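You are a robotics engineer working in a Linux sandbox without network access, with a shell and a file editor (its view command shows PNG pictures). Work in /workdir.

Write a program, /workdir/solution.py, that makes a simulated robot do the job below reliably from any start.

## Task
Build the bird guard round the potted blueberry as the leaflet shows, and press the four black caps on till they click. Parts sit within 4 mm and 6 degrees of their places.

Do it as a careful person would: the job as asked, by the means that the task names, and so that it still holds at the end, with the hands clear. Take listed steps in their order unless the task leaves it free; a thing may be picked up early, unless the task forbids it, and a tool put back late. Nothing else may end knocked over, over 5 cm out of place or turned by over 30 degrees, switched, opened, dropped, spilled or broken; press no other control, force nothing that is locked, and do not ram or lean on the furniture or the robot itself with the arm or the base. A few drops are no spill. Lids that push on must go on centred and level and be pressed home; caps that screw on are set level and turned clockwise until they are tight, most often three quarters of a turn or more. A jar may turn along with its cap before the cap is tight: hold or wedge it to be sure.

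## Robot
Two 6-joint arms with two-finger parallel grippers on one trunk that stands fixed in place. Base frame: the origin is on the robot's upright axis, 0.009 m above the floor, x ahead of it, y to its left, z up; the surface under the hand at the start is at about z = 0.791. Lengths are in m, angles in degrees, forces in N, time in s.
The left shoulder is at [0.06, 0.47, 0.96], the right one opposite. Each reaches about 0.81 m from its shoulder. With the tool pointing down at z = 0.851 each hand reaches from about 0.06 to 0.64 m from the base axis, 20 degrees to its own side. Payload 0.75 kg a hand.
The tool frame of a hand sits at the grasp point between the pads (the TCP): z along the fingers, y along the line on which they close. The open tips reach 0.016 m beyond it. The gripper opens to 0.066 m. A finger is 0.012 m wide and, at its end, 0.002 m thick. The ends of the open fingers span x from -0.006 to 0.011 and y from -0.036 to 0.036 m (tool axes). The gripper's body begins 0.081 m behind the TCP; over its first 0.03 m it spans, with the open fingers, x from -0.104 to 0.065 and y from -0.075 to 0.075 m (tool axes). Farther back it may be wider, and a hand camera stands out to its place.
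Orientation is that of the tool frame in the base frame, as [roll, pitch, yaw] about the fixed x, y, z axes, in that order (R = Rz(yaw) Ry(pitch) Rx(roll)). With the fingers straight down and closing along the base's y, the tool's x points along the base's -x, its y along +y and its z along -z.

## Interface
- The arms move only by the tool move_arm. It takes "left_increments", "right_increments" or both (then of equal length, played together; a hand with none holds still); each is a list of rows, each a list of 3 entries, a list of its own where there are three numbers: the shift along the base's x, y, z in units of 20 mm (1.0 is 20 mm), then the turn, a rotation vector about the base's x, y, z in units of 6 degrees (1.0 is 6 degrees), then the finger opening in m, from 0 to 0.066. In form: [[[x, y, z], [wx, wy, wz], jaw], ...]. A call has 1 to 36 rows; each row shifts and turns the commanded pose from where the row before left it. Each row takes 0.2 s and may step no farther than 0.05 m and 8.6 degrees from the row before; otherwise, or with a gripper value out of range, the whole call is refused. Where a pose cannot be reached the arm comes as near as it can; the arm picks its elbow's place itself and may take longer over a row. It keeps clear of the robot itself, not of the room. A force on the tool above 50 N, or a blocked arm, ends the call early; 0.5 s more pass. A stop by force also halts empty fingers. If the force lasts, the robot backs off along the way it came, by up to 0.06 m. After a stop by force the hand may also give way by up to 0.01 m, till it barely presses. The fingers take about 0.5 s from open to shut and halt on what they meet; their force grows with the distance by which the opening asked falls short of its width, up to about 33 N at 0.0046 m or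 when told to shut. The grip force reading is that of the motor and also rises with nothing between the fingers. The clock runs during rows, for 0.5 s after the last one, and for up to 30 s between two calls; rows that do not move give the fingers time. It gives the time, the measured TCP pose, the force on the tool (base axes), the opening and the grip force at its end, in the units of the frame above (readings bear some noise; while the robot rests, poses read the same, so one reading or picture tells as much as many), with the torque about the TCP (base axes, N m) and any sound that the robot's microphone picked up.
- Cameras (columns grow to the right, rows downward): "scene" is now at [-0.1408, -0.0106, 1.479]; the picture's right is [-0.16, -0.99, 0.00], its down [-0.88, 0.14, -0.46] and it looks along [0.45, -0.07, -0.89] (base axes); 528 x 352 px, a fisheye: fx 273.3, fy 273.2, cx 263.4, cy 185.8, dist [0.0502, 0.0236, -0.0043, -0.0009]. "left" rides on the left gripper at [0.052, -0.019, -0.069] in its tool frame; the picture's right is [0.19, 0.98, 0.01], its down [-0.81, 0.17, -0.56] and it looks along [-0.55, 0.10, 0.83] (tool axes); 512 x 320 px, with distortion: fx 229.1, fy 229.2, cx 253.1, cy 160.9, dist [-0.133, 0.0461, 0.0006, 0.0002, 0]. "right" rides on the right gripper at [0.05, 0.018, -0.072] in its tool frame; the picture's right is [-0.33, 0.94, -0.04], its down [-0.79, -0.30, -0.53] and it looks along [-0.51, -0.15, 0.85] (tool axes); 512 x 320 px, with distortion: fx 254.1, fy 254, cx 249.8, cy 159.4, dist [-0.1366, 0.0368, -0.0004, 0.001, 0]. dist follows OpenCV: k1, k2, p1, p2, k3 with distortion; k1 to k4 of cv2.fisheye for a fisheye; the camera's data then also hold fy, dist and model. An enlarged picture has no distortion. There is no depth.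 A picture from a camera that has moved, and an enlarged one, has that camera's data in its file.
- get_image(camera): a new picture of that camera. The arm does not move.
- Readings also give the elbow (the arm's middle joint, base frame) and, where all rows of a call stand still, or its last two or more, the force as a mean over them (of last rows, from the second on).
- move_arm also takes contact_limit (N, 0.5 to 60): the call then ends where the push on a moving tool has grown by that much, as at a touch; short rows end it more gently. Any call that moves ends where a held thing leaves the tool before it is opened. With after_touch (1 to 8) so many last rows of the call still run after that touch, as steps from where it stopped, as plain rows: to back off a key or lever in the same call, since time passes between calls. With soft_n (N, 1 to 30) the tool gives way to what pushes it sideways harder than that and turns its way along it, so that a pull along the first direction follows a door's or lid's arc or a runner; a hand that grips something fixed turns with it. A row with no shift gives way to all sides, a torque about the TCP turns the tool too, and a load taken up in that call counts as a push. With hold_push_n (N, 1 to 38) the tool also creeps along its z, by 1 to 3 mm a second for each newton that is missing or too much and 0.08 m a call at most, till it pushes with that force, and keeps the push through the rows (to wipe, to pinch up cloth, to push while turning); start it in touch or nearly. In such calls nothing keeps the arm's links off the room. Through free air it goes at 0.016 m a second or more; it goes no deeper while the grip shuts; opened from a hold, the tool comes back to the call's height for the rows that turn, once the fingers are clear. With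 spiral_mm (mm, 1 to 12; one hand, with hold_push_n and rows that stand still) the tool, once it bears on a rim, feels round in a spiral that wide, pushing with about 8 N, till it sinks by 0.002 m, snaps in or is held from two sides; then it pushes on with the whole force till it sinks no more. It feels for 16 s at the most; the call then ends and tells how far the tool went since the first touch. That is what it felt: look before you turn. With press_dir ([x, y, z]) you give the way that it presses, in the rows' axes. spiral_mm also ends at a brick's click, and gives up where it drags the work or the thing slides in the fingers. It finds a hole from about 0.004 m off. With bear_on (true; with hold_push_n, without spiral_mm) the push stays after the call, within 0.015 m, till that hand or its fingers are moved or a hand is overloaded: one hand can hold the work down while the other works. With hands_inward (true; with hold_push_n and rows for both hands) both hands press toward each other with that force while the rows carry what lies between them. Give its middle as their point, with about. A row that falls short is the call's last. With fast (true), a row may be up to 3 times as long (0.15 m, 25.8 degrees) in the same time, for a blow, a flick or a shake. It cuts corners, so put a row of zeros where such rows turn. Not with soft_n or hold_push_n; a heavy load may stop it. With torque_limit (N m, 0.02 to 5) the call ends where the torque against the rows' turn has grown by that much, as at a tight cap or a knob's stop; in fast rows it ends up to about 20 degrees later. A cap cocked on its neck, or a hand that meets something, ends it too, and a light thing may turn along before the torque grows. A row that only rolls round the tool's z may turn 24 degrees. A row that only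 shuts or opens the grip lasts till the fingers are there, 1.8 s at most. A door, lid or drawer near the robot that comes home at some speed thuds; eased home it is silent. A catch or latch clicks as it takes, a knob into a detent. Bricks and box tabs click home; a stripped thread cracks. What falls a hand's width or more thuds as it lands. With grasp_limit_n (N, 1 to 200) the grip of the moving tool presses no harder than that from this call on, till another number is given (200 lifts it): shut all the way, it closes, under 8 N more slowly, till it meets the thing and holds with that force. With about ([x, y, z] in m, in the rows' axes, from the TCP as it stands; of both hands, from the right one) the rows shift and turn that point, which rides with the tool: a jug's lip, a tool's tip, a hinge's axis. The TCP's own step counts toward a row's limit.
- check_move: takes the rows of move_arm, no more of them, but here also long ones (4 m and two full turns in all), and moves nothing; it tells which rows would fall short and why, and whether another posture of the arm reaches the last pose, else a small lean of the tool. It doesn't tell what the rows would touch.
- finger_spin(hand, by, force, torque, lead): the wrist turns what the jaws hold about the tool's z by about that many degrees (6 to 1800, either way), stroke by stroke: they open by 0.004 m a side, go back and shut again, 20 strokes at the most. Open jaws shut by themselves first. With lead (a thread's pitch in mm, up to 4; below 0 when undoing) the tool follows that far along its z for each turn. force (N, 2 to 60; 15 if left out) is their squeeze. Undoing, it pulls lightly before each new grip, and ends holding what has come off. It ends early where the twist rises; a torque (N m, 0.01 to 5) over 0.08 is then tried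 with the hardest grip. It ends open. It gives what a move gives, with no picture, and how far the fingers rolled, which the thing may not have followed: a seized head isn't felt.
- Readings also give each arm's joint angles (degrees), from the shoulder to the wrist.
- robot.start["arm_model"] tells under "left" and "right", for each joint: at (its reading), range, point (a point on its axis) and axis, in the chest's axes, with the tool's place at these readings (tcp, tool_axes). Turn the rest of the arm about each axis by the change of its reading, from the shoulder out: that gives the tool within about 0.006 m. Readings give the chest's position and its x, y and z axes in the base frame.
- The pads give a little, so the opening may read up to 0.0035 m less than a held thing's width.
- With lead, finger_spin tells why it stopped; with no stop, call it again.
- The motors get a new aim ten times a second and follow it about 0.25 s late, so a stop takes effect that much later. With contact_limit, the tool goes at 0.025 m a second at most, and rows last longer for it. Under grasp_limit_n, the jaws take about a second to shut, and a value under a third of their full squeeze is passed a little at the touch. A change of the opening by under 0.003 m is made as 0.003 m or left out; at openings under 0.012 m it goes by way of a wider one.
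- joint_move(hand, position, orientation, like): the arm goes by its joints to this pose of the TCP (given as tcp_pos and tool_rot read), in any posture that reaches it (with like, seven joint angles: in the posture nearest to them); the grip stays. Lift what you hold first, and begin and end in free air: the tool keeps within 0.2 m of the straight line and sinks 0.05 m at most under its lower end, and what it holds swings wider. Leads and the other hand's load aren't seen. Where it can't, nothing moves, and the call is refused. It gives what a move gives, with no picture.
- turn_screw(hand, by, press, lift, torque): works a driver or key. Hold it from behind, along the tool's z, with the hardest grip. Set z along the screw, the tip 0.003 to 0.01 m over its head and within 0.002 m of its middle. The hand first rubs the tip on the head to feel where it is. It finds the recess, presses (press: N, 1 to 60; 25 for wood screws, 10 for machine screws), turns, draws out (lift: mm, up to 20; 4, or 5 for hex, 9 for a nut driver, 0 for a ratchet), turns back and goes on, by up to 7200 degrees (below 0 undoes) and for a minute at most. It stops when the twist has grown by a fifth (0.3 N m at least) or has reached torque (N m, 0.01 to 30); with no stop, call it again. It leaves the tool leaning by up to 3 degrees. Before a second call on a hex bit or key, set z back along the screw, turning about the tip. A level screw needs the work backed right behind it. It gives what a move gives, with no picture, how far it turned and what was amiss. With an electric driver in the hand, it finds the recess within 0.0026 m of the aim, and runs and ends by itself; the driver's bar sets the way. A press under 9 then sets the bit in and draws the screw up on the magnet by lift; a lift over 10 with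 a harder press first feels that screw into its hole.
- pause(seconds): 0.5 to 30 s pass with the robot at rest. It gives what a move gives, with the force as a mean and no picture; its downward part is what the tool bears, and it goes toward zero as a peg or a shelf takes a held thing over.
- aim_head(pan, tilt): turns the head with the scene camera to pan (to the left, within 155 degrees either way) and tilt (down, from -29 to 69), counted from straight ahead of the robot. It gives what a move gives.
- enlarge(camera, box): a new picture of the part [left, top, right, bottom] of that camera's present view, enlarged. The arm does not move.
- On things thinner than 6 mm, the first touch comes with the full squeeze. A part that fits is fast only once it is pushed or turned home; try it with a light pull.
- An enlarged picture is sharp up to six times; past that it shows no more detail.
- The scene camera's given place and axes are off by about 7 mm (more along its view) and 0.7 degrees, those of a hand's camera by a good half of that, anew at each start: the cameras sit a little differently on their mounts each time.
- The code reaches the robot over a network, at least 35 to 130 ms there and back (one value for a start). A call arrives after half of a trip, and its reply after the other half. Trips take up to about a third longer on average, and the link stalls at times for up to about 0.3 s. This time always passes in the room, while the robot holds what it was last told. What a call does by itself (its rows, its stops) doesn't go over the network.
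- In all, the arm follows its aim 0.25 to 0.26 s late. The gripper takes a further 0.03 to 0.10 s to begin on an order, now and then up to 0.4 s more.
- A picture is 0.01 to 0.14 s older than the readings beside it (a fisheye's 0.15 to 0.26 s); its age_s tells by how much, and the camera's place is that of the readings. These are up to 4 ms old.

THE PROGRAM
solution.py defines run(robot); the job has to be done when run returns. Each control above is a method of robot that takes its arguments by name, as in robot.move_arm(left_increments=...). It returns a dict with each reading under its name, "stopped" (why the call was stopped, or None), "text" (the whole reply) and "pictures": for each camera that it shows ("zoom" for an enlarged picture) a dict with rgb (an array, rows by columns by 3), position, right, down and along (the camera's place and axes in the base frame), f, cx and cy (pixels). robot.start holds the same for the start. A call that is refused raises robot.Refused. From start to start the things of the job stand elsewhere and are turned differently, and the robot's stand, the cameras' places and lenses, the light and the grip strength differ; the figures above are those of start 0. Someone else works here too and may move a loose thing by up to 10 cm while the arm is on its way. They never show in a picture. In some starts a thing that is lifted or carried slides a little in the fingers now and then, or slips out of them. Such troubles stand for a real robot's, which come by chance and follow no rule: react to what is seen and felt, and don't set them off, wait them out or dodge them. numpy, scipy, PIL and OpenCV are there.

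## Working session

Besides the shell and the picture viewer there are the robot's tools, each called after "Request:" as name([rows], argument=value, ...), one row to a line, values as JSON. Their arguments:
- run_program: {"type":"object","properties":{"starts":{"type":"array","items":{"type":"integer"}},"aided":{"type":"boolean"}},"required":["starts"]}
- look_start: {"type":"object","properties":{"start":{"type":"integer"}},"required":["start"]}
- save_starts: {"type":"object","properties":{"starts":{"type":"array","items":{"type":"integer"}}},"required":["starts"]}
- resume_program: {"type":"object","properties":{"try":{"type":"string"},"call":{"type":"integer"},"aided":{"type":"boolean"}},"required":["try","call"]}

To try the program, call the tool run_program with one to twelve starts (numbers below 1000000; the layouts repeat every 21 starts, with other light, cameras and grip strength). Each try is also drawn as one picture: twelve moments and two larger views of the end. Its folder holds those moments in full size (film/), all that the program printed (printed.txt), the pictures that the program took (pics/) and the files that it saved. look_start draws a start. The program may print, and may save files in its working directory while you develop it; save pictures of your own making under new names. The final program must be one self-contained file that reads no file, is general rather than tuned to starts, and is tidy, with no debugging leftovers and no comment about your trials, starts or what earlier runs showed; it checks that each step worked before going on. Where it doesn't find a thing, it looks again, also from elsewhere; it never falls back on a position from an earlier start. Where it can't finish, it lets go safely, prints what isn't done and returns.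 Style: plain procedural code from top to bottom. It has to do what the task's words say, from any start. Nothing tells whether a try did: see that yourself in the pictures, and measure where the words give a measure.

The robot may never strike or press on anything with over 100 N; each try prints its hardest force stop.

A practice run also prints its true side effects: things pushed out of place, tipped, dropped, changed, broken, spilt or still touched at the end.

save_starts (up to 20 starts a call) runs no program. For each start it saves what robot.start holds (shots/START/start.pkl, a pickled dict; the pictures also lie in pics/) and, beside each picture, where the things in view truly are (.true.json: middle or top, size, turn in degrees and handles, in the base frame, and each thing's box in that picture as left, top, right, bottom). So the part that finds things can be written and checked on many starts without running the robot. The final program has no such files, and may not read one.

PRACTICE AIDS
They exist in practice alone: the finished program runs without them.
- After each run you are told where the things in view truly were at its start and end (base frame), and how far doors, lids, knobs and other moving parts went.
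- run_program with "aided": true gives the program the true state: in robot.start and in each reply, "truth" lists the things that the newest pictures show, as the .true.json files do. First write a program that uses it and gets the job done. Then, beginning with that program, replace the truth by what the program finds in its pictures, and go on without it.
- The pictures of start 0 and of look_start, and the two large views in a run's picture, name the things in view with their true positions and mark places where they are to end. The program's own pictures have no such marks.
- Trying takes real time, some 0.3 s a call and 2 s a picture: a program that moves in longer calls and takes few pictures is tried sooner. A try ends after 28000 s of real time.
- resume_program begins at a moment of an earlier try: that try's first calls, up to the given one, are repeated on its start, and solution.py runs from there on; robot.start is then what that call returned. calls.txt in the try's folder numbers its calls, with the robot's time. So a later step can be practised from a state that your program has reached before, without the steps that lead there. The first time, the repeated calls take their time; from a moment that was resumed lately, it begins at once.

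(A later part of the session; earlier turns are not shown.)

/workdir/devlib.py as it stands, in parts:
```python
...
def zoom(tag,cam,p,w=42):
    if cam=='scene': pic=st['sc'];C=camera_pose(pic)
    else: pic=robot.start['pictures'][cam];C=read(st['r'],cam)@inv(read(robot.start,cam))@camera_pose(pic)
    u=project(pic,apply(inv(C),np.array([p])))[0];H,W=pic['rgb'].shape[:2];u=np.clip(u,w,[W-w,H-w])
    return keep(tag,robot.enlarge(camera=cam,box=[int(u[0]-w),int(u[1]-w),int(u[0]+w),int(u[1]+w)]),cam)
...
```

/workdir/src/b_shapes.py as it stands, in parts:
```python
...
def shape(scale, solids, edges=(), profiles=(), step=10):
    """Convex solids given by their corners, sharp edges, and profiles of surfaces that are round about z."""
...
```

View /workdir/runs/035_start202/film.png

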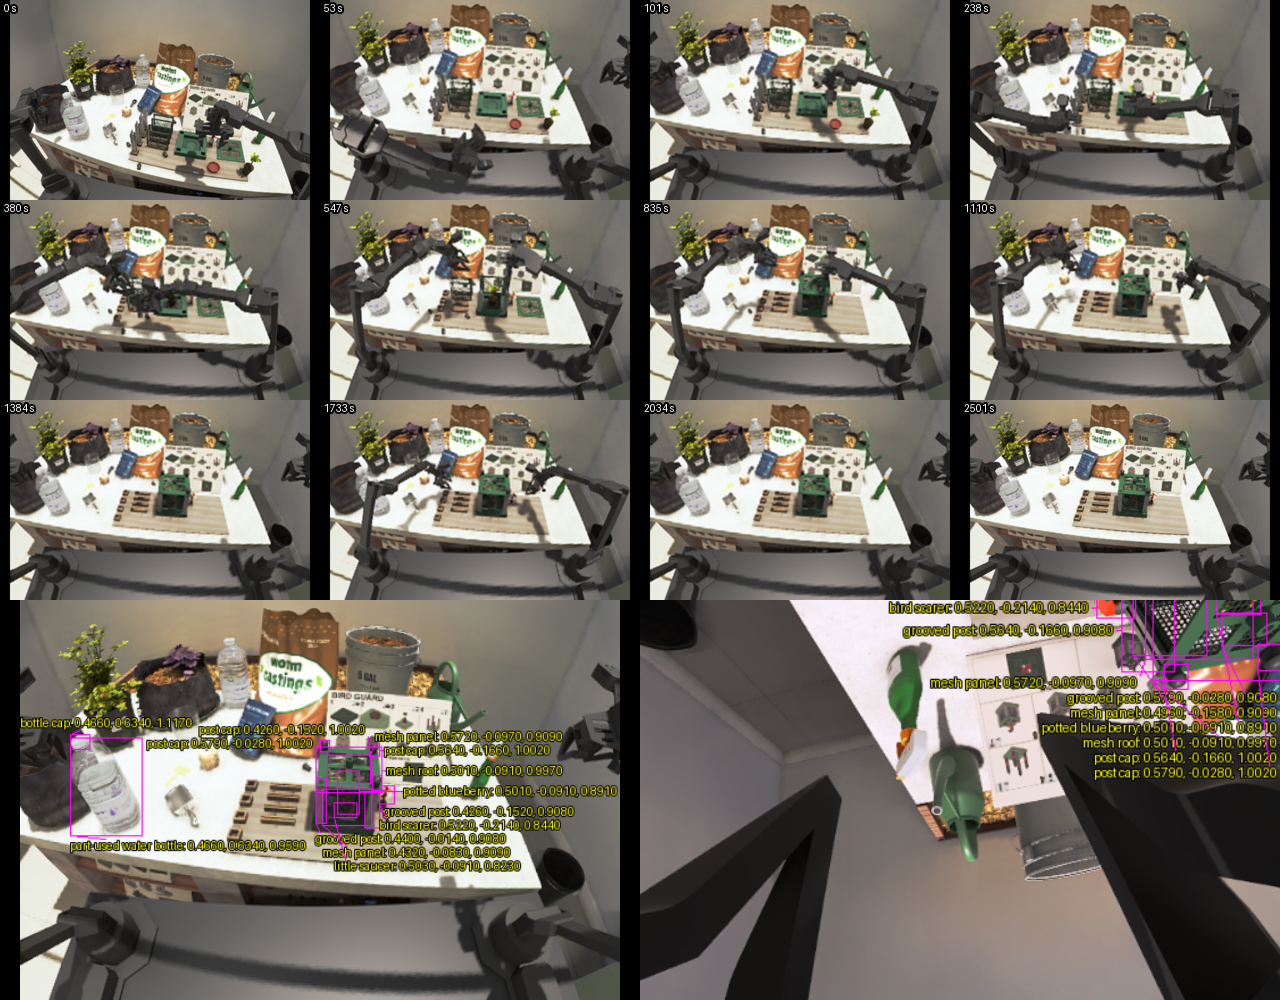

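```bash
cd /workdir && cp -r src old/src_035 && ls runs/035_start202 runs/035_start202/film; ls runs/035_start202/pics | wc -l; ls runs/035_start202/pics | grep scene.png | tail -5; cat src/f_plan.py
```

```text
runs/035_start202:
calls.txt
film
film.png
pics
printed.txt
solution.py

runs/035_start202/film:
00_0s.png
01_53s.png
02_101s.png
03_238s.png
04_380s.png
05_547s.png
06_835s.png
07_1110s.png
08_1384s.png
09_1733s.png
10_2034s.png
11_2501s.png
1244
000_scene.png
006_scene.png
# ---------------------------------------------------------------- choosing grips

# In mm: a part's width between the jaws, by how much they open wider, and how far it sinks into its seat.
WIDTH = {'base': 35.5, 'saucer': 2, 'plant': 53.8, 'post': 22.2, 'panel': 3.8, 'roof': 20.4, 'cap': 25.5, 'scarer': 51}
SPARE = {'base': 16, 'saucer': 11, 'plant': 14, 'post': 18, 'panel': 13, 'roof': 18, 'cap': 12, 'scarer': 15}
DEPTH = {'base': 0, 'saucer': 26, 'plant': 23, 'post': 26, 'panel': 163, 'roof': 21, 'cap': 16, 'scarer': 27}
DETOUR = 1.5  # the cost of a hand-over or of putting a part down on the way
HOPELESS = 8


def pointing(tilt, bearing=0):
    """The tool, tilted from straight down toward that bearing."""
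    return turn(Z, bearing) @ turn(Y, 180 - np.asarray(tilt))


def square_grips(kind):
    """Tool poses in the part's frame that close squarely on it, each with a cost."""
    if kind == 'base':
        tilt, side = grid((0, 15, 30, 45), (-1, 1))
        return shift(0, side * mm(72), mm(30)) @ pointing(tilt), tilt / 200
    if kind == 'saucer':
        tilt, side = grid((0, 12, 24, 35, 45), (-1, 1))
        wall = shift(0, side * mm(32.3), mm(14.5)) @ turn(X, -15 * side)
        return wall @ pointing(tilt) @ shift(-0.003, 0, -0.01), (tilt / 50) ** 2
    if kind == 'plant':
        tilt = np.arange(44, 70, 4)
        return shift(z=mm(53)) @ pointing(tilt), 0.0 * tilt
    if kind == 'post':
        tilt, height, back = grid((25, 35, 45, 55, 65, 75), (75, 100, 125, 155), (0, 0.009))
        return shift(z=mm(height)) @ pointing(tilt) @ shift(z=-back), height / 400 + 100 * back
    if kind == 'panel':
        tilt, offset = grid(np.arange(15, 90, 10), (-36, -18, 0, 18, 36, 56))
        return shift(0, -mm(offset), mm(PANEL_TOP - 5)) @ pointing(tilt, 90) @ shift(-0.002, 0, -0.005), \
            (offset / 90) ** 2
    if kind == 'roof':
        tilt, bearing = grid((10, 20, 30, 38, 45, 50), np.arange(0, 90, 15))
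        return shift(z=mm(21)) @ pointing(tilt, bearing) @ shift(-0.003, 0, -0.005), (tilt / 80) ** 2
    if kind == 'scarer':
        tilt, bearing = grid(np.arange(20, 75, 8), np.arange(0, 60, 15))
        return shift(z=mm(64)) @ pointing(tilt, bearing) @ shift(-0.003, 0, 0.002), 0.0 * tilt
    tilt = np.arange(15, 170, 10)
    return shift(z=mm(21)) @ pointing(tilt) @ shift(-0.004, 0, -0.01), ((tilt - 40) / 110) ** 2


def grips(part):
    """The square grips and, at a higher cost, askew ones for a part that is hard to get at."""
    kind, fallen = part['kind'], has_fallen(part['kind'], part['pose'])
    square, costs = square_grips(kind)
    if kind == 'post' and fallen:
        tilt, height, back = grid(np.arange(45, 150, 15), (15, 35, 60, 85, 110, 140), (0.002, 0.008))
        askew, extra = shift(z=mm(height)) @ pointing(tilt) @ shift(z=-back), 100 * back + abs(height - 75) / 50 - 2
    elif kind == 'panel' and fallen:
        skew, tilt, offset = grid(span(45, 15), (0, 25, 50), span(36, 36))
        askew = shift(0, mm(offset), mm(PANEL_TOP - 7)) @ turn(Y, skew) @ pointing(tilt, 90) @ shift(-0.002, 0, -0.009)
        extra = abs(skew) / 30
    elif kind == 'panel':
        askew, extra = np.concatenate([square @ turn(X, angle) for angle in (-6, 6)]), np.tile(costs, 2)
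    elif kind == 'cap':
        skew, tilt = grid(span(90, 15), np.arange(-175, 180, 7))
        height = mm(np.where(abs(skew) > 30, 15.5, 21))
        askew, extra = shift(z=height) @ turn(X, skew) @ pointing(tilt) @ shift(-0.004, 0, -0.012), abs(skew) / 60
    else:
        return square, costs
    return np.concatenate([square, askew]), np.r_[costs, extra + 2.5]


def squared(kind, grip):
    """The grip, once the faces of a post or panel have come to lie flat between the pads."""
    if kind not in ('post', 'panel'):
        return grip
    M = inv(grip)
    normal = M[:3, X if kind == 'panel' else np.abs(M[Y, :2]).argmax()]
    swing = unit(np.cross(normal, [0, normal[Y], 0])) * np.arccos(min(abs(normal[Y]), 1))
    M = shift(z=0.009) @ nudge(np.eye(4), [0, 0, 0, *swing]) @ shift(z=-0.009) @ M
    return inv(shift(y=-M[Y, 3]) @ M)


def breadth(kind, grip):
    """How wide a part is between the jaws."""
    if kind == 'cap':
        points = apply(inv(grip), shapes[kind]['skin'])
        return 2 * np.abs(points[np.abs(points[:, X] - 0.004) < 0.016, Y]).max(initial=mm(12))
    return mm(WIDTH[kind]) + 0.016 * np.hypot(grip[X, X], grip[X, Z]) * (kind == 'panel')


def jaw_gap(kind, grip):
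    """The opening with which the jaws go round a part, or let it go."""
    return min(breadth(kind, grip) + mm(SPARE[kind]), OPEN)


def turned_over(kind, angle):
    middle = shapes[kind]['middle']
    return shift(*middle) @ turn(X, angle) @ shift(*-middle)


def twins(kind, pose):
    """The poses that a part's symmetry makes the same. Either end of a panel that lies flat may pass for its top."""
    if kind not in FOLD and lean(pose) > 20:
        pose = pose @ turn(Z, heading(pose[Z]))
    poses = pose @ turn(Z, np.arange(0, 360, FOLD.get(kind, 10)))
    return np.concatenate([poses, poses @ turned_over(kind, 180)]) if kind == 'panel' and lean(pose) > 75 else poses


def drawn_back(kind, tool):
    """Where the open hand is clear of the part."""
    if kind == 'panel':
        return tool @ shift(0.03 * tool[..., Z, X], 0, 0.03 * tool[..., Z, Z] - 0.02)
    return tool @ shift(z=-0.05)


def effort(hand, kind, tools, lift):
    """The strain of reaching these tool poses, and of lifting from them."""
    q = np.array([inverse(hand, T) for T in
                  (drawn_back(kind, tools), tools, shift(z=lift / 2) @ tools, shift(z=lift) @ tools)])
    return strain(q).max(0) + (np.abs(np.diff(q, axis=0)).max((0, -1)) / 40) ** 4


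def clearance(moving, points, obstacles):
    return min(gap(cloud(moving), obstacles, 0.02), gap(points, barrier(moving), 0.02))


def crowding(hand, kind, pose, grip, lift, points, obstacles):
    """The cost of how near the arm comes to things as it takes a part from this pose, or leaves it there."""
    tool, part = pose @ grip, [{'kind': kind, 'pose': pose}]
    back, up = drawn_back(kind, tool), min(lift, 0.04)
    wide, shut = jaw_gap(kind, grip), mm(WIDTH[kind])
    fingers, palm = 0.02, 0.004 + clearance(gripper_things(hand, tool, shut)[2:], cloud(part), barrier(part))
    for T, opening in ((tool, shut), (tool, wide), (nudge(tool, between(tool, back) / 2), wide), (back, wide),
                       (shift(z=up / 2) @ tool, shut), (shift(z=up) @ tool, shut)):
        moving = gripper_things(hand, T, opening)
        fingers = min(fingers, clearance(moving[:2], points, obstacles))
        palm = min(palm, clearance(moving[2:], points, obstacles))
        if fingers < -0.001 or palm < 0.0005:
            return np.inf
    forearms = [arm_things(hand, q, wide)[-1] for q in inverse(hand, np.array([tool, back]))]
    if gap(cloud(forearms), obstacles) < 0:
        return np.inf
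    tight = np.maximum(0, [1 - fingers / 0.007, 1.2 - palm / 0.014])
    return np.sum(tight ** 2 + tight ** 8)


def off_the_floor(hand, tools, opening, heights):
    """A quick test of which tool poses keep the fingertips and the camera above the bench and board."""
    marks = np.vstack([block((-3, 11), (-1, 1), [16]) * [0.001, opening / 2 + 0.002, 0.001],
                       arms[hand]['mount'][:3, 3] + [0.02, 0, 0]])
    points = marks @ tools[:, :3, :3].transpose(0, 2, 1) + tools[:, None, :3, 3]
    return (points[..., Z] > height_at(heights, points)).all(1)


def reach_costs(hand, part, grip, poses, lifts, heights):
    """The cost of holding a part in each of these poses, if nothing stands in the way."""
    kind, tools, costs = part['kind'], poses @ grip, np.full(len(poses), np.inf)
    fallen = has_fallen(kind, part['pose'])
    sound = (tools[:, Z, Z] < 0.1) & (np.abs(tools[:, Z, Y]) < (0.95 if fallen else 0.4))
    if kind == 'cap' or fallen:
        sound &= off_the_floor(hand, tools, jaw_gap(kind, grip), heights)
    costs[sound] = effort(hand, kind, tools[sound], np.broadcast_to(lifts, len(poses))[sound])
    if holder(part) == hand:
        costs += np.abs(inverse(hand, tools) - arms[hand]['q']).max(-1) / 500
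    return costs


def appraise(hand, part, grip, stops, points, obstacles, heights):
    """Ever closer lower bounds on the cost of a trip with this grip. The last one comes with a pose for each stop."""
    kind, tables, trip = part['kind'], [], []
    grips_at_stops = [grip] + [squared(kind, grip)] * (len(stops) - 1)
    for (poses, lifts, extra), grip in zip(stops, grips_at_stops):
        tables.append(extra + reach_costs(hand, part, grip, poses, lifts, heights))
        yield sum(table.min() for table in tables), None
    for table, (poses, lifts, _), grip in zip(tables, stops, grips_at_stops):
        checked = set()
        while (best := table.argmin()) not in checked:
            checked.add(best)
            lift = np.broadcast_to(lifts, len(poses))[best]
            table[best] += crowding(hand, kind, poses[best], grip, lift, points, obstacles)
            yield sum(table.min() for table in tables), None
        trip.append(poses[best])
    yield sum(table.min() for table in tables), trip


def cheapest(hand, part, choice, stops, limit=HOPELESS + 4):
    """The best grip of a choice for a trip. A stop offers poses for the part, their lifts and their costs.

    Gives the cost, the grip's number and a pose for each stop."""
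    scene = cloud(without(things, part)), barrier(surroundings(part)), relief(0)
    appraisals = [appraise(hand, part, grip, stops, *scene) for grip in choice[0]]
    bounds, trips = np.zeros(len(appraisals)), {}
    for _ in range(12000):
        g = (choice[1] + bounds).argmin()
        if choice[1][g] + bounds[g] > limit:
            break
        if trips.get(g):
            return choice[1][g] + bounds[g], g, trips[g]
        bounds[g], trips[g] = next(appraisals[g])
    return np.inf, g, None


def depth(kind, seat):
    """How far a part sinks into a seat, which may also be one of the board's holders."""
    return mm(DEPTH[kind] if seat[Z, 3] > state['board height'] + 0.003 else HOLDER_TOP)


def seat_stop(kind, seat):
    """Deep in its seat, a part may be let go a little early, where the posts leave the hand no room."""
    poses = twins(kind, seat)
    number, early = grid(range(len(poses)), np.arange(0, depth(kind, seat) / 3.6, 0.01))
    return shift(z=early) @ poses[number], depth(kind, seat) + 0.012 - early, early / 0.03


def hand_over_plans(hand, part, seat, choice, fetch):
    """Ways to pass the part in the air to the other hand, which takes it from the opposite side."""
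    kind, taker = part['kind'], OTHER[hand]
    second, second_costs = square_grips(kind)
    pitches = (0, 25, 50) if kind == 'post' and has_fallen(kind, part['pose']) else [0]
    x, y, z, yaw, pitch = grid((0.22, 0.28, 0.34), span(0.08, 0.08), (0.1, 0.16), np.arange(0, 360, 90), pitches)
    meetings = shift(x, y, z + state['board height']) @ turn(Z, yaw) @ turn(Y, pitch)
    opening = jaw_gap(kind, second[0])
    givers = [gripper_things(hand, squared(kind, grip), opening) for grip in choice[0]]
    found = 0
    while found < 4 and np.isfinite(second_costs).sum() > len(second) / 2:
        onward, s, _ = cheapest(taker, part, (second, second_costs), [seat_stop(kind, seat)], HOPELESS)
        if onward == np.inf:  # then the part has to be handed back, to a better grip
            onward, s, _ = cheapest(taker, part, (second, second_costs), [(meetings, 0, HOPELESS)])
        second_costs[s] = np.inf
        opposite = turn(Z, 180) @ second[s]
        other = gripper_things(taker, opposite, opening)
        room = np.array([clearance(giver, cloud(other), barrier(other)) for giver in givers])
        costs = choice[1] + np.where(room < 0.005, np.inf, (1 - room / 0.02) ** 2)
        cost, g, poses = cheapest(hand, part, (choice[0], costs),
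                                  fetch + [(meetings, 0, effort(taker, kind, meetings @ opposite, 0))])
        found += cost < np.inf or onward == np.inf
        yield {'cost': cost + onward + DETOUR, 'way': 'hand over', 'hand': hand, 'grip': choice[0][g], 'poses': poses,
               'next grip': second[s]}


def free_spots(part):
    """Places on the board before the base where there is room to put the part down."""
    x, y = grid((-115, -85), span(240, 60))
    spots = apply(state['board']['pose'], mm(np.c_[x, y, 0 * x]))
    obstacles = barrier(without(things, part, state['board']))
    room = np.array([gap(spot[None] + [0, 0, 0.01], obstacles, 0.1) for spot in spots])
    return spots[room > min(0.05, 0.9 * room.max())]


def put_down_plans(hand, part, seat, choice, fetch):
    """Ways to put the part down so that it can be taken up with a better grip, or by the other hand."""
    kind, spots = part['kind'], free_spots(part)
    grip, costs = square_grips(kind)
    ways = lying([0, *FALLEN[kind]], 30)[11:] if kind == 'cap' else stances(kind)[::2]
    poses = np.array([twins(kind, pose) for stance in ways for pose in resting(kind, stance, spots, relief())])
    tools = poses[:, :, None] @ grip
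    sound = (tools[..., Z, Z] < -0.6) & (np.abs(tools[..., Z, Y]) < (0.05 if kind == 'cap' else 0.4))
    hope = np.full(len(poses), np.inf)
    for taker in SIDE:
        seating = [cheapest(taker, part, (g[None], c[None]), [seat_stop(kind, seat)])[0] for g, c in zip(grip, costs)]
        taking = np.where(sound, strain(inverse(taker, tools)), np.inf)
        hope = np.minimum(hope, (taking + np.minimum(seating, HOPELESS)).min((1, 2)))
    for _ in range(4):
        stop = poses.reshape(-1, 4, 4), 0.03, np.repeat(hope, poses.shape[1])
        cost, g, trip = cheapest(hand, part, choice, fetch + [stop], 2 * HOPELESS)
        if cost == np.inf:
            return
        chosen = np.abs(poses - trip[-1]).max((2, 3)).min(1).argmin()
        stops = [(poses[chosen], 0.035, 0), seat_stop(kind, seat)]
        onward = min(HOPELESS + 4, *(cheapest(taker, part, (grip, costs), stops)[0] for taker in SIDE))
        yield {'cost': cost - hope[chosen] + onward + DETOUR, 'way': 'put down', 'hand': hand, 'grip': choice[0][g],
               'poses': trip}
        if onward < hope[chosen] + 1.5:
            return
        hope[chosen] = onward


def headroom(part, seat):
    """How far a part has to be lifted to be free."""
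    miss = seat[:3, 3] - part['pose'][:3, 3]
    if has_fallen(part['kind'], part['pose']):
        return max(0.035, state['board height'] + mm(PANEL_TOP + 15) - middle_of(part)[Z])
    return max(0.035, (miss[Z] + depth(part['kind'], seat) + 0.012) * (np.linalg.norm(miss[:2]) < 0.025))


def strays(kind):
    """The parts that are out of their holders, as far as a hand can get at them."""
    return [part for part in loose(kind)
            if kind in HOLDERS and not any(in_holder(part, pose) for pose in holder_poses(kind))
            and any(cheapest(hand, part, grips(part), [(twins(kind, part['pose']), 0.035, 0)])[2] for hand in SIDE)]


def plan(parts, seat):
    """The best next trip for one of these parts toward the seat."""
    plans, trips = [], []
    for part in parts:
        kind, hand = part['kind'], holder(part)
        if hand:
            trips.append((hand, part, seat, (arms[hand]['grip'][None], np.zeros(1)), []))
        else:
            fetch = twins(kind, part['pose']), headroom(part, seat), 0
            trips += [(hand, part, seat, grips(part), [fetch]) for hand in SIDE]
    trips = [trip for trip in trips if not trip[4] or cheapest(*trip[:2], *trip[3:])[0] < np.inf]
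    for hand, part, _, choice, fetch in trips:
        cost, g, poses = cheapest(hand, part, choice, fetch + [seat_stop(part['kind'], seat)])
        plans.append({'cost': cost, 'way': 'seat', 'hand': hand, 'grip': choice[0][g], 'poses': poses, 'part': part})
    if plans and min(p['cost'] for p in plans) > DETOUR + 0.7:
        for trip in trips:
            detours = hand_over_plans if trip[1]['kind'] in ('post', 'panel') else put_down_plans
            plans += [dict(p, part=trip[1]) for p in detours(*trip)]
    if not plans or min(p['cost'] for p in plans) == np.inf:
        for part in parts:
            part['lost'] = not holder(part)
        raise Setback(f"no hand can take the {parts[0]['kind']} to its place")
    return min(plans, key=lambda p: p['cost'])


def seats():
    """Each part's pose on the base in the leaflet's order, the far ones first."""
    corners = [(PITCH, PITCH), (PITCH, -PITCH), (-PITCH, -PITCH), (-PITCH, PITCH)]
    roof = BASE_FLOOR + POST_SHOULDER
    order = [('saucer', 0, 0, BASE_FLOOR, 0), ('plant', 0, 0, BASE_FLOOR + SAUCER_FLOOR, 0)]
    order += [('post', x, y, BASE_FLOOR, 0) for x, y in corners]
    order += [('panel', PITCH, 0, BASE_TOP, yaw) for yaw in (0, -90, 90, 180)]
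    order += [('roof', 0, 0, roof, 0)] + [('cap', x, y, roof + ROOF_PLATE, 0) for x, y in corners]
    order += [('scarer', 0, 0, roof + ROOF_PLATE, 0)]
    return [(kind, turn(Z, yaw) @ shift(*mm([x, y, z]))) for kind, x, y, z, yaw in order]


def best_stand():
    """The pose near its present one in which the arms best get the panels into all sides of the base."""
    base, (grip, costs) = things[0], square_grips('panel')
    posts = [{'kind': kind, 'pose': base['pose'] @ seat} for kind, seat in seats() if kind == 'post']
    sides = [seat_stop(kind, base['pose'] @ seat) for kind, seat in seats() if kind == 'panel']
    scene = cloud(posts), barrier(posts)
    costs = costs[:, None] + [[crowding('left', 'panel', pose, g, 0, *scene) for pose in sides[0][0]] for g in grip]
    obstacles = barrier(without(things, base, state['board']))
    x, y, yaw = grid(span(0.03, 0.015)[:3], span(0.03, 0.015), span(24, 8))
    best = np.inf, base['pose']
    for pose, distance, angle in zip(shift(x, y) @ base['pose'] @ turn(Z, yaw), np.hypot(x, y), np.abs(yaw)):
        moved = distance + angle > 0
        if distance < 0.035 and (not moved or gap(body({'kind': 'base', 'pose': pose}), obstacles) > 0.012):
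            cost = moved + 10 * distance + (angle / 22) ** 3
            for poses, lifts, extra in sides:
                tools = pose @ inv(base['pose']) @ poses @ grip[:, None]
                efforts = [effort(hand, 'panel', tools, lifts) for hand in SIDE]
                cost += min(HOPELESS, (costs + extra + efforts).min())
            best = min(best, (cost, pose), key=lambda pair: pair[0])
    return best[1]
```

```bash
cd /workdir && python3 - <<'EOF'
import cv2, glob, numpy as np
fs=sorted(glob.glob('runs/035_start202/film/*.png'))
ims=[cv2.imread(f) for f in fs]
print(ims[0].shape)
z=sorted(glob.glob('runs/035_start202/pics/*zoom.png'))
print(len(z), z[:12])
EOF
sed -n 1,30p runs/035_start202/calls.txt | cut -c1-160; cat src/e_survey.py | sed -n 1,260p
```

```text
(400, 640, 3)
618 ['runs/035_start202/pics/007_zoom.png', 'runs/035_start202/pics/008_zoom.png', 'runs/035_start202/pics/009_zoom.png', 'runs/035_start202/pics/010_zoom.png', 'runs/035_start202/pics/011_zoom.png', 'runs/035_start202/pics/012_zoom.png', 'runs/035_start202/pics/015_zoom.png', 'runs/035_start202/pics/017_zoom.png', 'runs/035_start202/pics/020_zoom.png', 'runs/035_start202/pics/022_zoom.png', 'runs/035_start202/pics/025_zoom.png', 'runs/035_start202/pics/028_zoom.png']
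1 4.6 s move_arm
2 9.8 s move_arm
3 11.0 s aim_head
4 12.0 s pause
5 12.1 s get_image
6 12.6 s enlarge
7 13.0 s enlarge
8 13.1 s enlarge
9 13.2 s enlarge
10 13.3 s enlarge
11 13.4 s enlarge
12 20.3 s move_arm
13 20.3 s enlarge
14 23.8 s move_arm
15 23.9 s enlarge
16 26.1 s move_arm
17 26.1 s enlarge
18 28.9 s move_arm
19 28.9 s enlarge
20 31.3 s move_arm
21 31.3 s enlarge
22 38.4 s move_arm
23 38.5 s enlarge
24 40.9 s move_arm
25 41.0 s enlarge
26 44.0 s move_arm
27 44.0 s enlarge
28 47.1 s move_arm
29 47.1 s enlarge
30 53.3 s move_arm
# ---------------------------------------------------------------- finding the parts

COLOUR = {'base': 'green', 'panel': 'green', 'roof': 'green', 'saucer': 'red', 'scarer': 'red',
          'plant': 'black', 'cap': 'black', 'post': 'grey'}
FLAT = 'board', 'base', 'roof'  # things that a part can lie on
FALLEN = {'post': range(78, 103, 6), 'panel': range(25, 90, 12), 'cap': [83], 'scarer': [70]}  # tilts in degrees
COUNT = {'post': 4, 'panel': 4, 'cap': 4}
SURE = {'base': 0.5, 'saucer': 0.55, 'plant': 0.5, 'post': 0.45, 'panel': 0.45, 'roof': 0.45, 'cap': 0.5, 'scarer': 0.4}
SURE_OF_FALLEN = 0.64
FOLD = {'base': 90, 'post': 90, 'roof': 90, 'panel': 180, 'scarer': 60}  # the turn after which a part looks the same


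def colour_mask(view, colour):
    """From 0 to 1, how well each pixel has that colour."""
    if colour not in view:
        r, g, b = cv2.split(np.log(cv2.blur(view['image'], (3, 3)) / view['white']))
        light, hue = (r + g + b) / 3, np.maximum(abs(r - g), abs(b - g))
        fits = {'green': (g - r - 0.04) / 0.1, 'grey': np.minimum((0.14 - hue) / 0.06, (-0.4 - light) / 0.3),
                'red': (r - g - 0.16) / 0.1, 'black': np.minimum((0.2 - hue) / 0.08, (-0.8 - light) / 0.3)}
        view.update({name: np.clip(fit, 0, 1) for name, fit in fits.items()})
    return view[colour]


def silhouette(view, group):
    mask = np.zeros(view['image'].shape[:2], np.uint8)
    for thing in group:
        for corners in shapes[thing['kind']]['corners']:
            P = apply(projection(view) @ thing['pose'], corners)
            if P[:, Z].min() > 0.005:
                cv2.fillConvexPoly(mask, cv2.convexHull(np.int32((P[:, :2] / P[:, 2:]).round())), 1)
    return mask


def coloured_field(view, kind, known):
    """The edge field near pixels of that kind's colour, less what the known things account for.

    A panel's mesh accounts for nothing, since another part may show before it or through it."""
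    explained = silhouette(view, [t for t in known if t['kind'] != 'panel'])
    for panel in (t for t in known if t['kind'] == 'panel'):
        edges = outline(view, 'panel', panel['pose'], without(known, panel))
        ends = [project(view, apply(panel['pose'], edges[:, :3] + reach * edges[:, 3:])) for reach in (-0.005, 0.005)]
        cv2.polylines(explained, np.int32(np.stack(ends, 1).round()), False, 1, 2)
    mask = cv2.erode(colour_mask(view, COLOUR[kind]) * (1 - cv2.dilate(explained, None)), None)
    return edge_field(view, 3) * cv2.dilate(mask, np.ones((11, 11)))[..., None]


def likeness(view, pose, hiding):
    """How exactly a cap's outline lies on edges, and whether it is grey, darker than the ground and lit from above."""
    cap, eye = {'kind': 'cap', 'pose': pose}, view['eye'][:3, 3]
    _, _, miss, weight = edge_equations(view, cap, hiding, 2)
    exact = np.sum(np.sign(weight) * np.exp(-np.square(miss))) / max(len(miss), 25)
    pixels, normals, _ = draw_edges(view, pose, outline(view, 'cap', pose))
    sides = np.float32([pixels + 3 * normals, pixels - 3 * normals])
    rim = np.diff(cv2.remap(silhouette(view, [cap]), sides, None, cv2.INTER_NEAREST).astype(int), axis=0)
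    light = np.log(colours_at(view, sides)) @ [2, 0, -1]
    darker = -(rim * np.clip(np.diff(light, axis=0) / 0.2, -1, 1)).sum() / (np.abs(rim).sum() + 1)
    points = shapes['cap']['skin'][shapes['cap']['skin'][:, Z] > 0.001]
    normals = unit(points - np.minimum(points, mm(19.5)) * [0, 0, 1]) @ pose[:3, :3].T
    points = apply(pose, points)
    seen = (normals @ unit(eye - points[0]) > 0.45) & ~hidden(eye, points, hiding)
    if seen.sum() < 8:
        return 0
    pixels = np.float32(project(view, points[seen]))[None]
    shading = np.cov(np.log(colours_at(view, pixels)[0]).mean(1), normals[seen] @ [-0.3, 0, 1]) + 0.006 * np.eye(2)
    lit = shading[0, 1] / np.sqrt(shading[0, 0] * shading[1, 1])
    grey = cv2.remap(colour_mask(view, 'grey'), pixels, None, cv2.INTER_LINEAR).mean() if 'white' in view else 1
    return 0.455 * exact + 0.195 * darker + 0.15 * lit + 0.3 * (grey - 1)


def patches(batches, size):
    """Split each batch of poses into groups that lie close enough together to be seen alike."""
    for poses in filter(len, batches):
        keys = (poses[:, :2, 3] - poses[:, :2, 3].min(0)) // size @ [100, 1]
        yield from (poses[keys == key] for key in np.unique(keys))


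def sweep(view, field, kind, batches, count, apart=0.007):
    """The likeliest distinct ones of many poses, which come in batches that are turned alike."""
    found, scores = [np.zeros((0, 4, 4))], [[]]
    for poses in patches(batches, 0.1 if kind in ('saucer', 'plant', 'cap') else 0.4):
        typical = shift(*(poses[:, :3, 3].mean(0) - poses[len(poses) // 2, :3, 3])) @ poses[len(poses) // 2]
        edges = chance.permutation(outline(view, kind, typical))
        for samples, keep in ((28, len(poses) // 15 + 20), (250, 20)):
            score = agreement(view, field, edges[:samples], typical, poses) / (len(edges[:samples]) + 20)
            best = np.argsort(-score)[:keep]
            poses, score = poses[best], score[best]
        found.append(poses)
        scores.append(score)
    poses = np.concatenate(found)[np.argsort(-np.concatenate(scores))]
    distinct = []
    while len(poses) and len(distinct) < count:
        distinct.append(poses[0])
        poses = poses[(np.linalg.norm(poses[:, :3, 3] - poses[0, :3, 3], axis=1) > apart)
                      | (np.abs(poses[:, :3, :3] - poses[0, :3, :3]).max((1, 2)) > 0.35)]
    return distinct


def mm(length):
    """A length of the kit, from its drawing."""
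    return np.multiply(length, state['scale'])


def guard():
    """The base and what has been built on it."""
    return [t for t in things if t.get('fitted')]


def loose(kind):
    return [t for t in things if t['kind'] == kind and not t.get('fitted')]


def holder(part):
    return next((hand for hand, arm in arms.items() if arm['held'] is part), None)


def relief(trim=2):
    """A map in cells of 2 mm of the height of all that a part can lie on, trimmed all round by so many cells."""
    heights = np.full((900, 900), state['board']['pose'][Z, 3] - mm(BOARD_THICK), np.float32)
    solids = [apply(t['pose'], corners) for t in things for corners in shapes[t['kind']]['corners']
              if t['kind'] in FLAT and not holder(t)]
    for corners in sorted(solids, key=lambda c: c[:, Z].max()):
        cv2.fillConvexPoly(heights, cv2.convexHull(cell(corners)), corners[:, Z].max())
    return cv2.erode(heights, np.ones((2 * trim + 1,) * 2))


def cell(points):
    return np.clip(np.int32(points[..., :2] * 500 + 450), 0, 899)


def height_at(heights, points):
    cells = cell(points)
    return heights[cells[..., Y], cells[..., X]]


def resting(kind, stance, spots, heights):
    """The poses of a part that is lowered in this stance onto these spots."""
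    centred = shift(*-apply(stance, shapes[kind]['middle'])) @ stance
    points = apply(centred, shapes[kind]['skin'][::len(shapes[kind]['skin']) // 80 + 1])
    floor = height_at(heights, np.float32(spots[:, None, :2]) + np.float32(points[:, :2]))
    return shift(*spots[:, :2].T, (floor - points[:, Z]).max(1)) @ centred


def bench_spots(step):
    """A grid of places all over the board and the bench round it."""
    x, y = np.meshgrid(np.arange(-0.22, 0.3, step), np.arange(-0.47, 0.52, step))
    return apply(state['board']['pose'], np.dstack([x, y, 0 * x]))


def stances(kind):
    """The ways in which a part can stand."""
    return turn(Z, np.arange(0, FOLD.get(kind, 1), 15 if kind == 'post' else 4))


def lying(tilts, step):
    tilt, yaw = grid(tilts, np.arange(0, 360, step))
    return turn(Z, yaw) @ turn(Y, tilt)


def find_base(view):
    spots = shift(*grid(0.5 + span(0.2, 0.005), span(0.3, 0.005), [state['board height']]))
    guesses = sweep(view, coloured_field(view, 'base', []), 'base', (spots @ turn(Z, a) for a in span(44, 4)), 3)
    return best_match([view], 'base', guesses, leeway(8, 8, 0.3, 2), [])


def find_board(view, gauged=None):
    """Find the base and correct the scene camera by it, to level or to its gauged pose. Then find the board."""
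    pose, _ = find_base(view)
    base = {'kind': 'base', 'pose': best_match([view], 'base', [pose], leeway(3, 3, 1, 1), [])[0], 'fitted': True}
    fit([view], [([base], leeway(15, 15, 2, 2))], [], (4, 3, 2, 2, 2, 2))
    if rate([view], 'base', base['pose'][None], 1, [])[0] < 0.55:
        raise Setback('the base was not found')
    pose = upright(base['pose']) if gauged is None else gauged
    view['eye'], base['pose'] = pose @ inv(base['pose']) @ view['eye'], pose
    spots = shift(*pose[:3, 3]) @ shift(*grid(span(0.13, 0.004), span(0.13, 0.004)))
    guesses = sweep(view, edge_field(view, 3), 'board', (spots @ turn(Z, a) for a in span(16, 1)), 4)
    pose, score = best_match([view], 'board', guesses, leeway(3, 0, 0, 0.5), [base])
    if score < 0.3:
        raise Setback('the board was not found')
    state['head error'] = view['eye'] @ inv(given_pose(state['lens']['scene']))
    state['board'], state['board height'] = {'kind': 'board', 'pose': pose}, pose[Z, 3]
    state['room'] = [{'kind': 'stand', 'pose': np.eye(4)}, {'kind': 'bench', 'pose': pose}]
    things[:] = [base, state['board']]


def cap_spots(view, count):
    """The grey places at which the outline of a cap shows most clearly."""
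    spots, middle = bench_spots(0.002), shapes['cap']['middle']
    spots[..., Z] = height_at(relief(), spots) + mm(13)
    mask = colour_mask(view, 'grey') * (1 - silhouette(view, [t for t in blockers() if t['kind'] not in FLAT]))
    spots = spots[cv2.blur(cv2.remap(mask, np.float32(project(view, spots)), None, cv2.INTER_LINEAR), (9, 9)) > 0.5]
    batches = (shift(*spots.T) @ stance @ shift(*-middle) for stance in lying([0, *FALLEN['cap']], 15)[23:])
    distinct = []
    for pose in sweep(view, edge_field(view, 2), 'cap', batches, 30 * count):
        if all(np.linalg.norm(apply(pose, middle) - other) > 0.02 for other in distinct):
            distinct.append(apply(pose, middle))
    return distinct[:count]


def cap_near(view, spot, reach, hiding):
    """The best match for a cap that stands, lies or leans near this spot. It must also fill its outline."""
    eye, middle, found = view['eye'][:3, 3], shapes['cap']['middle'], []
    spots = shift(*spot) @ shift(*grid(span(reach, 0.0015), span(reach, 0.0015)))
    for family, count, handicap in ((stances('cap'), 1, 0.02), (lying(FALLEN['cap'], 12), 6, 0),
                                    (lying([62, 108], 12), 5, 0.07), (turn(Y, [180]), 1, 0.04)):
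        for guess in sweep(view, edge_field(view, 1), 'cap', (spots @ s @ shift(*-middle) for s in family), count):
            pose, score = best_match([view], 'cap', [guess], leeway(1, 0.3, 2, 5), hiding)
            found.append((pose, 0.35 * score + likeness(view, pose, hiding) - handicap))
    pose, score = best_of(found)
    along_ray = span(0.03, 0.001)[:, None] * unit(eye - apply(pose, middle))
    points = body({'kind': 'cap', 'pose': pose}) + along_ray[:, None]
    free = (points[..., Z] > height_at(relief(), points)).all(1)
    return shift(*along_ray[free.argmax()]) @ pose, score


def vacant(kind, pose):
    """Whether no known part of this kind is there already."""
    middle = apply(pose, shapes[kind]['middle'])
    return all(np.linalg.norm(middle - middle_of(t)) > 0.018 for t in things if t['kind'] == kind)


def has_room(kind, pose):
    """Whether a part could be there, next to the known things."""
    others = barrier(without(things, state['board']))
    return vacant(kind, pose) and gap(body({'kind': kind, 'pose': pose}), others) > -0.004


def credit(kind, pose, score):
    """A match counts for less each time that a part was sought there in vain."""
    middle = apply(pose, shapes[kind]['middle'])
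    return score - 0.07 * sum(np.linalg.norm(middle - vain) < 0.015 for vain in state['in vain'])


def find_caps(view, former):
    """Find the loose caps; the longer one is missed, the less sure a match need be."""
    spots = [apply(pose, shapes['cap']['middle']) for pose in former] + cap_spots(view, 12)
    found = [cap_near(view, spot, 0.0075, blockers()) for spot in spots]
    enough = 0.6 - 0.04 * min(state['searches'], 4)
    for pose, score in sorted(found, key=lambda result: -credit('cap', *result)):
        if missing('cap') and credit('cap', pose, score) > enough and has_room('cap', pose):
            things.append({'kind': 'cap', 'pose': pose, 'score': score})


def missing(kind):
    return COUNT.get(kind, 1) - sum(t['kind'] == kind for t in things)


def holder_poses(kind):
    yaws = range(0, FOLD[kind], 15) if kind == 'scarer' else [0]
    return [state['board']['pose'] @ shift(*mm(at)) @ turn(Z, yaw) for at in HOLDERS.get(kind, []) for yaw in yaws]


def stands_at(part, pose):
    """Whether a part is about upright in that place, or above it."""
    miss = (part['pose'] - pose)[:3, 3]
    return np.linalg.norm(miss[:2]) < 0.015 and miss[Z] > -0.01 and lean(part['pose']) < 30


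def in_holder(part, pose):
    return np.all(np.abs(apply(inv(pose), part['pose'][:3, 3])) < [0.005, 0.03, 0.01]) and lean(part['pose']) < 30
```

```bash
cd /workdir && python3 - <<'EOF'
import cv2, glob, numpy as np
z=[f'runs/035_start202/pics/{n:03d}_zoom.png' for n in range(7,13)]
ims=[cv2.imread(f) for f in z]
print([i.shape for i in ims])
H=max(i.shape[0] for i in ims);W=max(i.shape[1] for i in ims)
ims=[cv2.copyMakeBorder(i,0,H-i.shape[0],0,W-i.shape[1],0) for i in ims]
cv2.imwrite('v/m.png',np.vstack([np.hstack(ims[:3]),np.hstack(ims[3:])]))
EOF
sed -n 260,440p src/e_survey.py
```

```text
[(528, 528, 3), (528, 528, 3), (528, 528, 3), (528, 528, 3), (528, 528, 3), (528, 528, 3)]


def has_fallen(kind, pose):
    return kind in ('post', 'panel') and lean(pose) > 15


def credible(view, kind, pose, score):
    """Whether a match for a fallen part is good, has its colour, and is neither mostly hidden nor seen edge on."""
    eye, points = view['eye'][:3, 3], body({'kind': kind, 'pose': pose})
    pixels, _, inside = draw_edges(view, pose, outline(view, kind, pose, blockers()))
    columns, rows = np.int32(pixels[inside]).T
    edge_on = kind == 'panel' and abs(unit(pose[:3, 3] - eye) @ pose[:3, X]) < 0.25
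    coloured = cv2.dilate(colour_mask(view, COLOUR[kind]), None)[rows, columns].sum() > 0.52 * len(rows)
    return (score > SURE_OF_FALLEN - 0.04 and coloured and not edge_on and has_room(kind, pose)
            and np.mean(hidden(eye, points, blockers())) < 0.85)


def find_parts(view, kind, former=()):
    """Find the loose parts of a kind: where they were, in the board's holders, or anywhere on the bench."""
    if kind == 'cap':
        return find_caps(view, former)
    likely = [(pose, 0) for pose in former] + [(pose, 0.1) for pose in holder_poses(kind)]
    spots, heights, least = bench_spots(0.004).reshape(-1, 3), relief(), SURE[kind] + 0.05
    spots = spots[framed(view, spots)]

    def rated(guess, bonus=0):
        pose, score = match_standing([view], kind, guess, blockers())
        return pose, credit(kind, pose, score + bonus)

    def anywhere(family, *variety):
        field = coloured_field(view, kind, without(things, state['board']))
        guesses = sweep(view, field, kind, (resting(kind, stance, spots, heights) for stance in family), *variety)
        matches = [rated(guess) for guess in guesses if has_room(kind, guess)]
        return [match for match in matches if not has_fallen(kind, match[0]) or credible(view, kind, *match)]

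    for number in range(missing(kind), 0, -1):
        pose, score = best_of([(None, least)] + [rated(*guess) for guess in likely if vacant(kind, guess[0])])
        if score <= 0.72:
            pose, score = best_of([(pose, score)] + anywhere(stances(kind), 5))
        if score <= (0.72 if number == 1 and kind in state['upset'] else least):
            for tilt in FALLEN.get(kind, []):
                pose, score = best_of([(pose, score)] + anywhere(lying([tilt], 4), 14, 0.05))
        if pose is None:
            return
        things.append({'kind': kind, 'pose': pose, 'score': score})


def survey(view):
    """Find the loose parts afresh, but for those that stay out of sight behind the guard."""
    former = [t for t in without(things, state['board'], *guard()) if not t.get('clicked')
              and (t.get('lost') or np.mean(hidden(view['eye'][:3, 3], body(t), guard())) < 0.5)]
    things[:] = without(things, *former)
    state['in vain'] += [middle_of(t) for t in former if t.get('lost')]
    state['upset'] |= {t['kind'] for t in former if t.get('lost')}
    for kind in ('saucer', 'plant', 'roof', 'post', 'panel', 'scarer', 'cap'):
        find_parts(view, kind, [t['pose'] for t in former if t['kind'] == kind])


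def depth_leeway(pose):
    """Typical steps of a fallen part, chiefly those that the head can hardly see: in distance and in slope."""
    ray, axis = unit(pose[:3, 3] - camera_pose('scene')[:3, 3]), pose[:3, Z]
    directions = np.kron(np.eye(2), [ray, axis, unit(np.cross(ray, axis))])
    return np.diag([0.008, 0.004, 0.0015, 0.015, 0.07, 0.1]) @ directions


def match_standing(views, kind, guess, hiding):
    """The best match for a part that stands or lies by itself about there. A panel may rock on its foot."""
    if has_fallen(kind, guess):
        return best_match(views, kind, [guess] * 3, depth_leeway(guess), hiding)
    if kind == 'panel':
        freedom = np.diag([0.001, 0.003, 0.0004, 0.002, 0.04, 0.015]) @ np.kron(np.eye(2), guess[:3, :3].T)
        return best_match(views, kind, [guess], freedom, hiding, guess[:3, 3])
    freedom = leeway(2.5, *{'cap': (1, 5, 8), 'post': (0.5, 0.3, 6)}.get(kind, (0.7, 0.3, 2)))
    return best_match(views, kind, [guess], freedom, hiding)


# ---------------------------------------------------------------- calibration

def sight_base(hand):
    """The base's pose in the frame of the hand's camera, or None."""
    base = things[0]
    view = snap(hand, body(base), 0.035)
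    if view is None:
        return None
    eye = view['eye']
    ray = turn(X, 15)
    about_ray = eye @ ray @ turn(Z, span(9, 3)) @ inv(eye @ ray)
    a, b, c = grid(span(8, 0.4), span(8, 0.4), span(0.016, 0.016))
    across_ray = eye @ turn(X, a) @ turn(Y, b) @ shift(z=c) @ inv(eye)
    guesses = sweep(view, edge_field(view, 3), 'base', (across_ray @ pose for pose in about_ray @ base['pose']), 2)
    view['play'] = 0
    seen = {'kind': 'base', 'pose': best_match([view], 'base', guesses, leeway(4, 4, 1.5, 1.5), arm_things(hand))[0]}
    fit([view], [([seen], leeway(20, 20, 5, 5))], arm_things(hand))
    return inv(eye) @ seen['pose'] if rate([view], 'base', seen['pose'][None], 1, arm_things(hand))[0] > 0.45 else None


def tour(hand, count):
    """Sight the base from postures that differ as much as they can."""
    target = middle_of(things[0])
    bearing = heading(target - shoulder(hand))
    choice = viewpoints(hand, target, bearing + span(75, 25), (15, 28, 40, 52, 62), (0.27, 0.31, 0.39, 0.47),
                        span(120, 40))
    obstacles = barrier(surroundings() + arm_things(OTHER[hand]))
    choice = np.array([q for q in choice if gap(cloud(arm_things(hand, q, OPEN)), obstacles) > 0.02])
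    distance = np.linalg.norm(forward(hand, choice)[:, :3, 3] - target, axis=1)
    scaled = np.c_[choice * [2, 3, 2, 1, 1.5, 0.6], 900 * distance]
    chosen = [chance.integers(len(choice))]
    while len(chosen) < count:
        chosen.append(np.linalg.norm(scaled[:, None] - scaled[chosen], axis=2).min(1).argmax())
    sightings = []
    while chosen:
        nearest = min(chosen, key=lambda i: stride(hand, arms[hand]['q'], choice[i]))
        chosen.remove(nearest)
        with suppress(Setback):
            travel(hand, choice[nearest], OPEN)
            seen = sight_base(hand)
            if seen is not None:
                sightings.append((hand, arms[hand]['read'], seen))
    rest(hand)
    return sightings


def solve_calibration(sightings):
    """Set the joint offsets, flex and mounts that explain the sightings; give the base's pose and scale."""
    per_arm = np.r_[1, 1, 1, 3, 3, 4, 0, 0.08, 0.1, 0.5, 0.5, 0, [0.003] * 3, [0.005] * 6, 0.008, 0.008, 0]
    spread = np.r_[per_arm, per_arm, 0.03, 0.03, 0.03, 0.03, 0.04]

    def adopt(x):
        x = x * spread
        for (hand, arm), own in zip(arms.items(), (x[:24], x[24:48])):
            arm.update(offsets=own[:6], flex=own[6:12], mount=nudge(arm['given mount'], own[12:18]),
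                       shoulder=nudge(shift(*shoulder(hand)), own[18:]))
        return nudge(things[0]['pose'], [*x[48:51], 0, 0, x[51]]), 1 + x[52]

    def misses(x):
        base, growth = adopt(x)
        rows = []
        for hand, q, seen in sightings:
            eye = forward(hand, q + reading_error(hand, q)) @ arms[hand]['mount']
            rows.append(between(base, eye @ shift(*(growth - 1) * seen[:3, 3]) @ seen) / np.repeat([0.0005, 0.003], 3))
        return np.r_[np.ravel(rows), x]

    solution = least_squares(misses, least_squares(misses, np.zeros(len(spread))).x, loss='soft_l1', f_scale=2)
    if np.median(np.abs(solution.fun)) > 2:
        raise Setback('the views of the base do not agree')
    return adopt(solution.x)


def face_board():
    """Turn the head till the base shows on its board."""
    robot = state['robot']
    for pan, tilt in ((0, 45), (-7, 48), (7, 42), (0, 52)):
        robot.aim_head(pan=pan, tilt=tilt)
        take_readings(robot.pause(seconds=0.5))
        state['lens']['scene'] = robot.get_image(camera='scene')['pictures']['scene']
        with suppress(Setback):
            return find_board(overview())
    raise Setback('the base is nowhere in sight')


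def calibrate():
    """Gauge both arms, all cameras and the kit's size on the base."""
    sightings = []
    for hand in SIDE:
        own = tour(hand, 11)
        if len(own) < 8:
            own += tour(hand, 7)
        if len(own) < 6:
            raise Setback(f'the {hand} camera does not make out the base')
        sightings += own
    pose, growth = solve_calibration(sightings)
    take_readings(state['reply'])
    draw_robot()
    draw_kit(state['scale'] * growth)
    state['board height'] = pose[Z, 3]
    view = overview()
    find_board(view, pose)
    state['keep high'] = False
    return view
```

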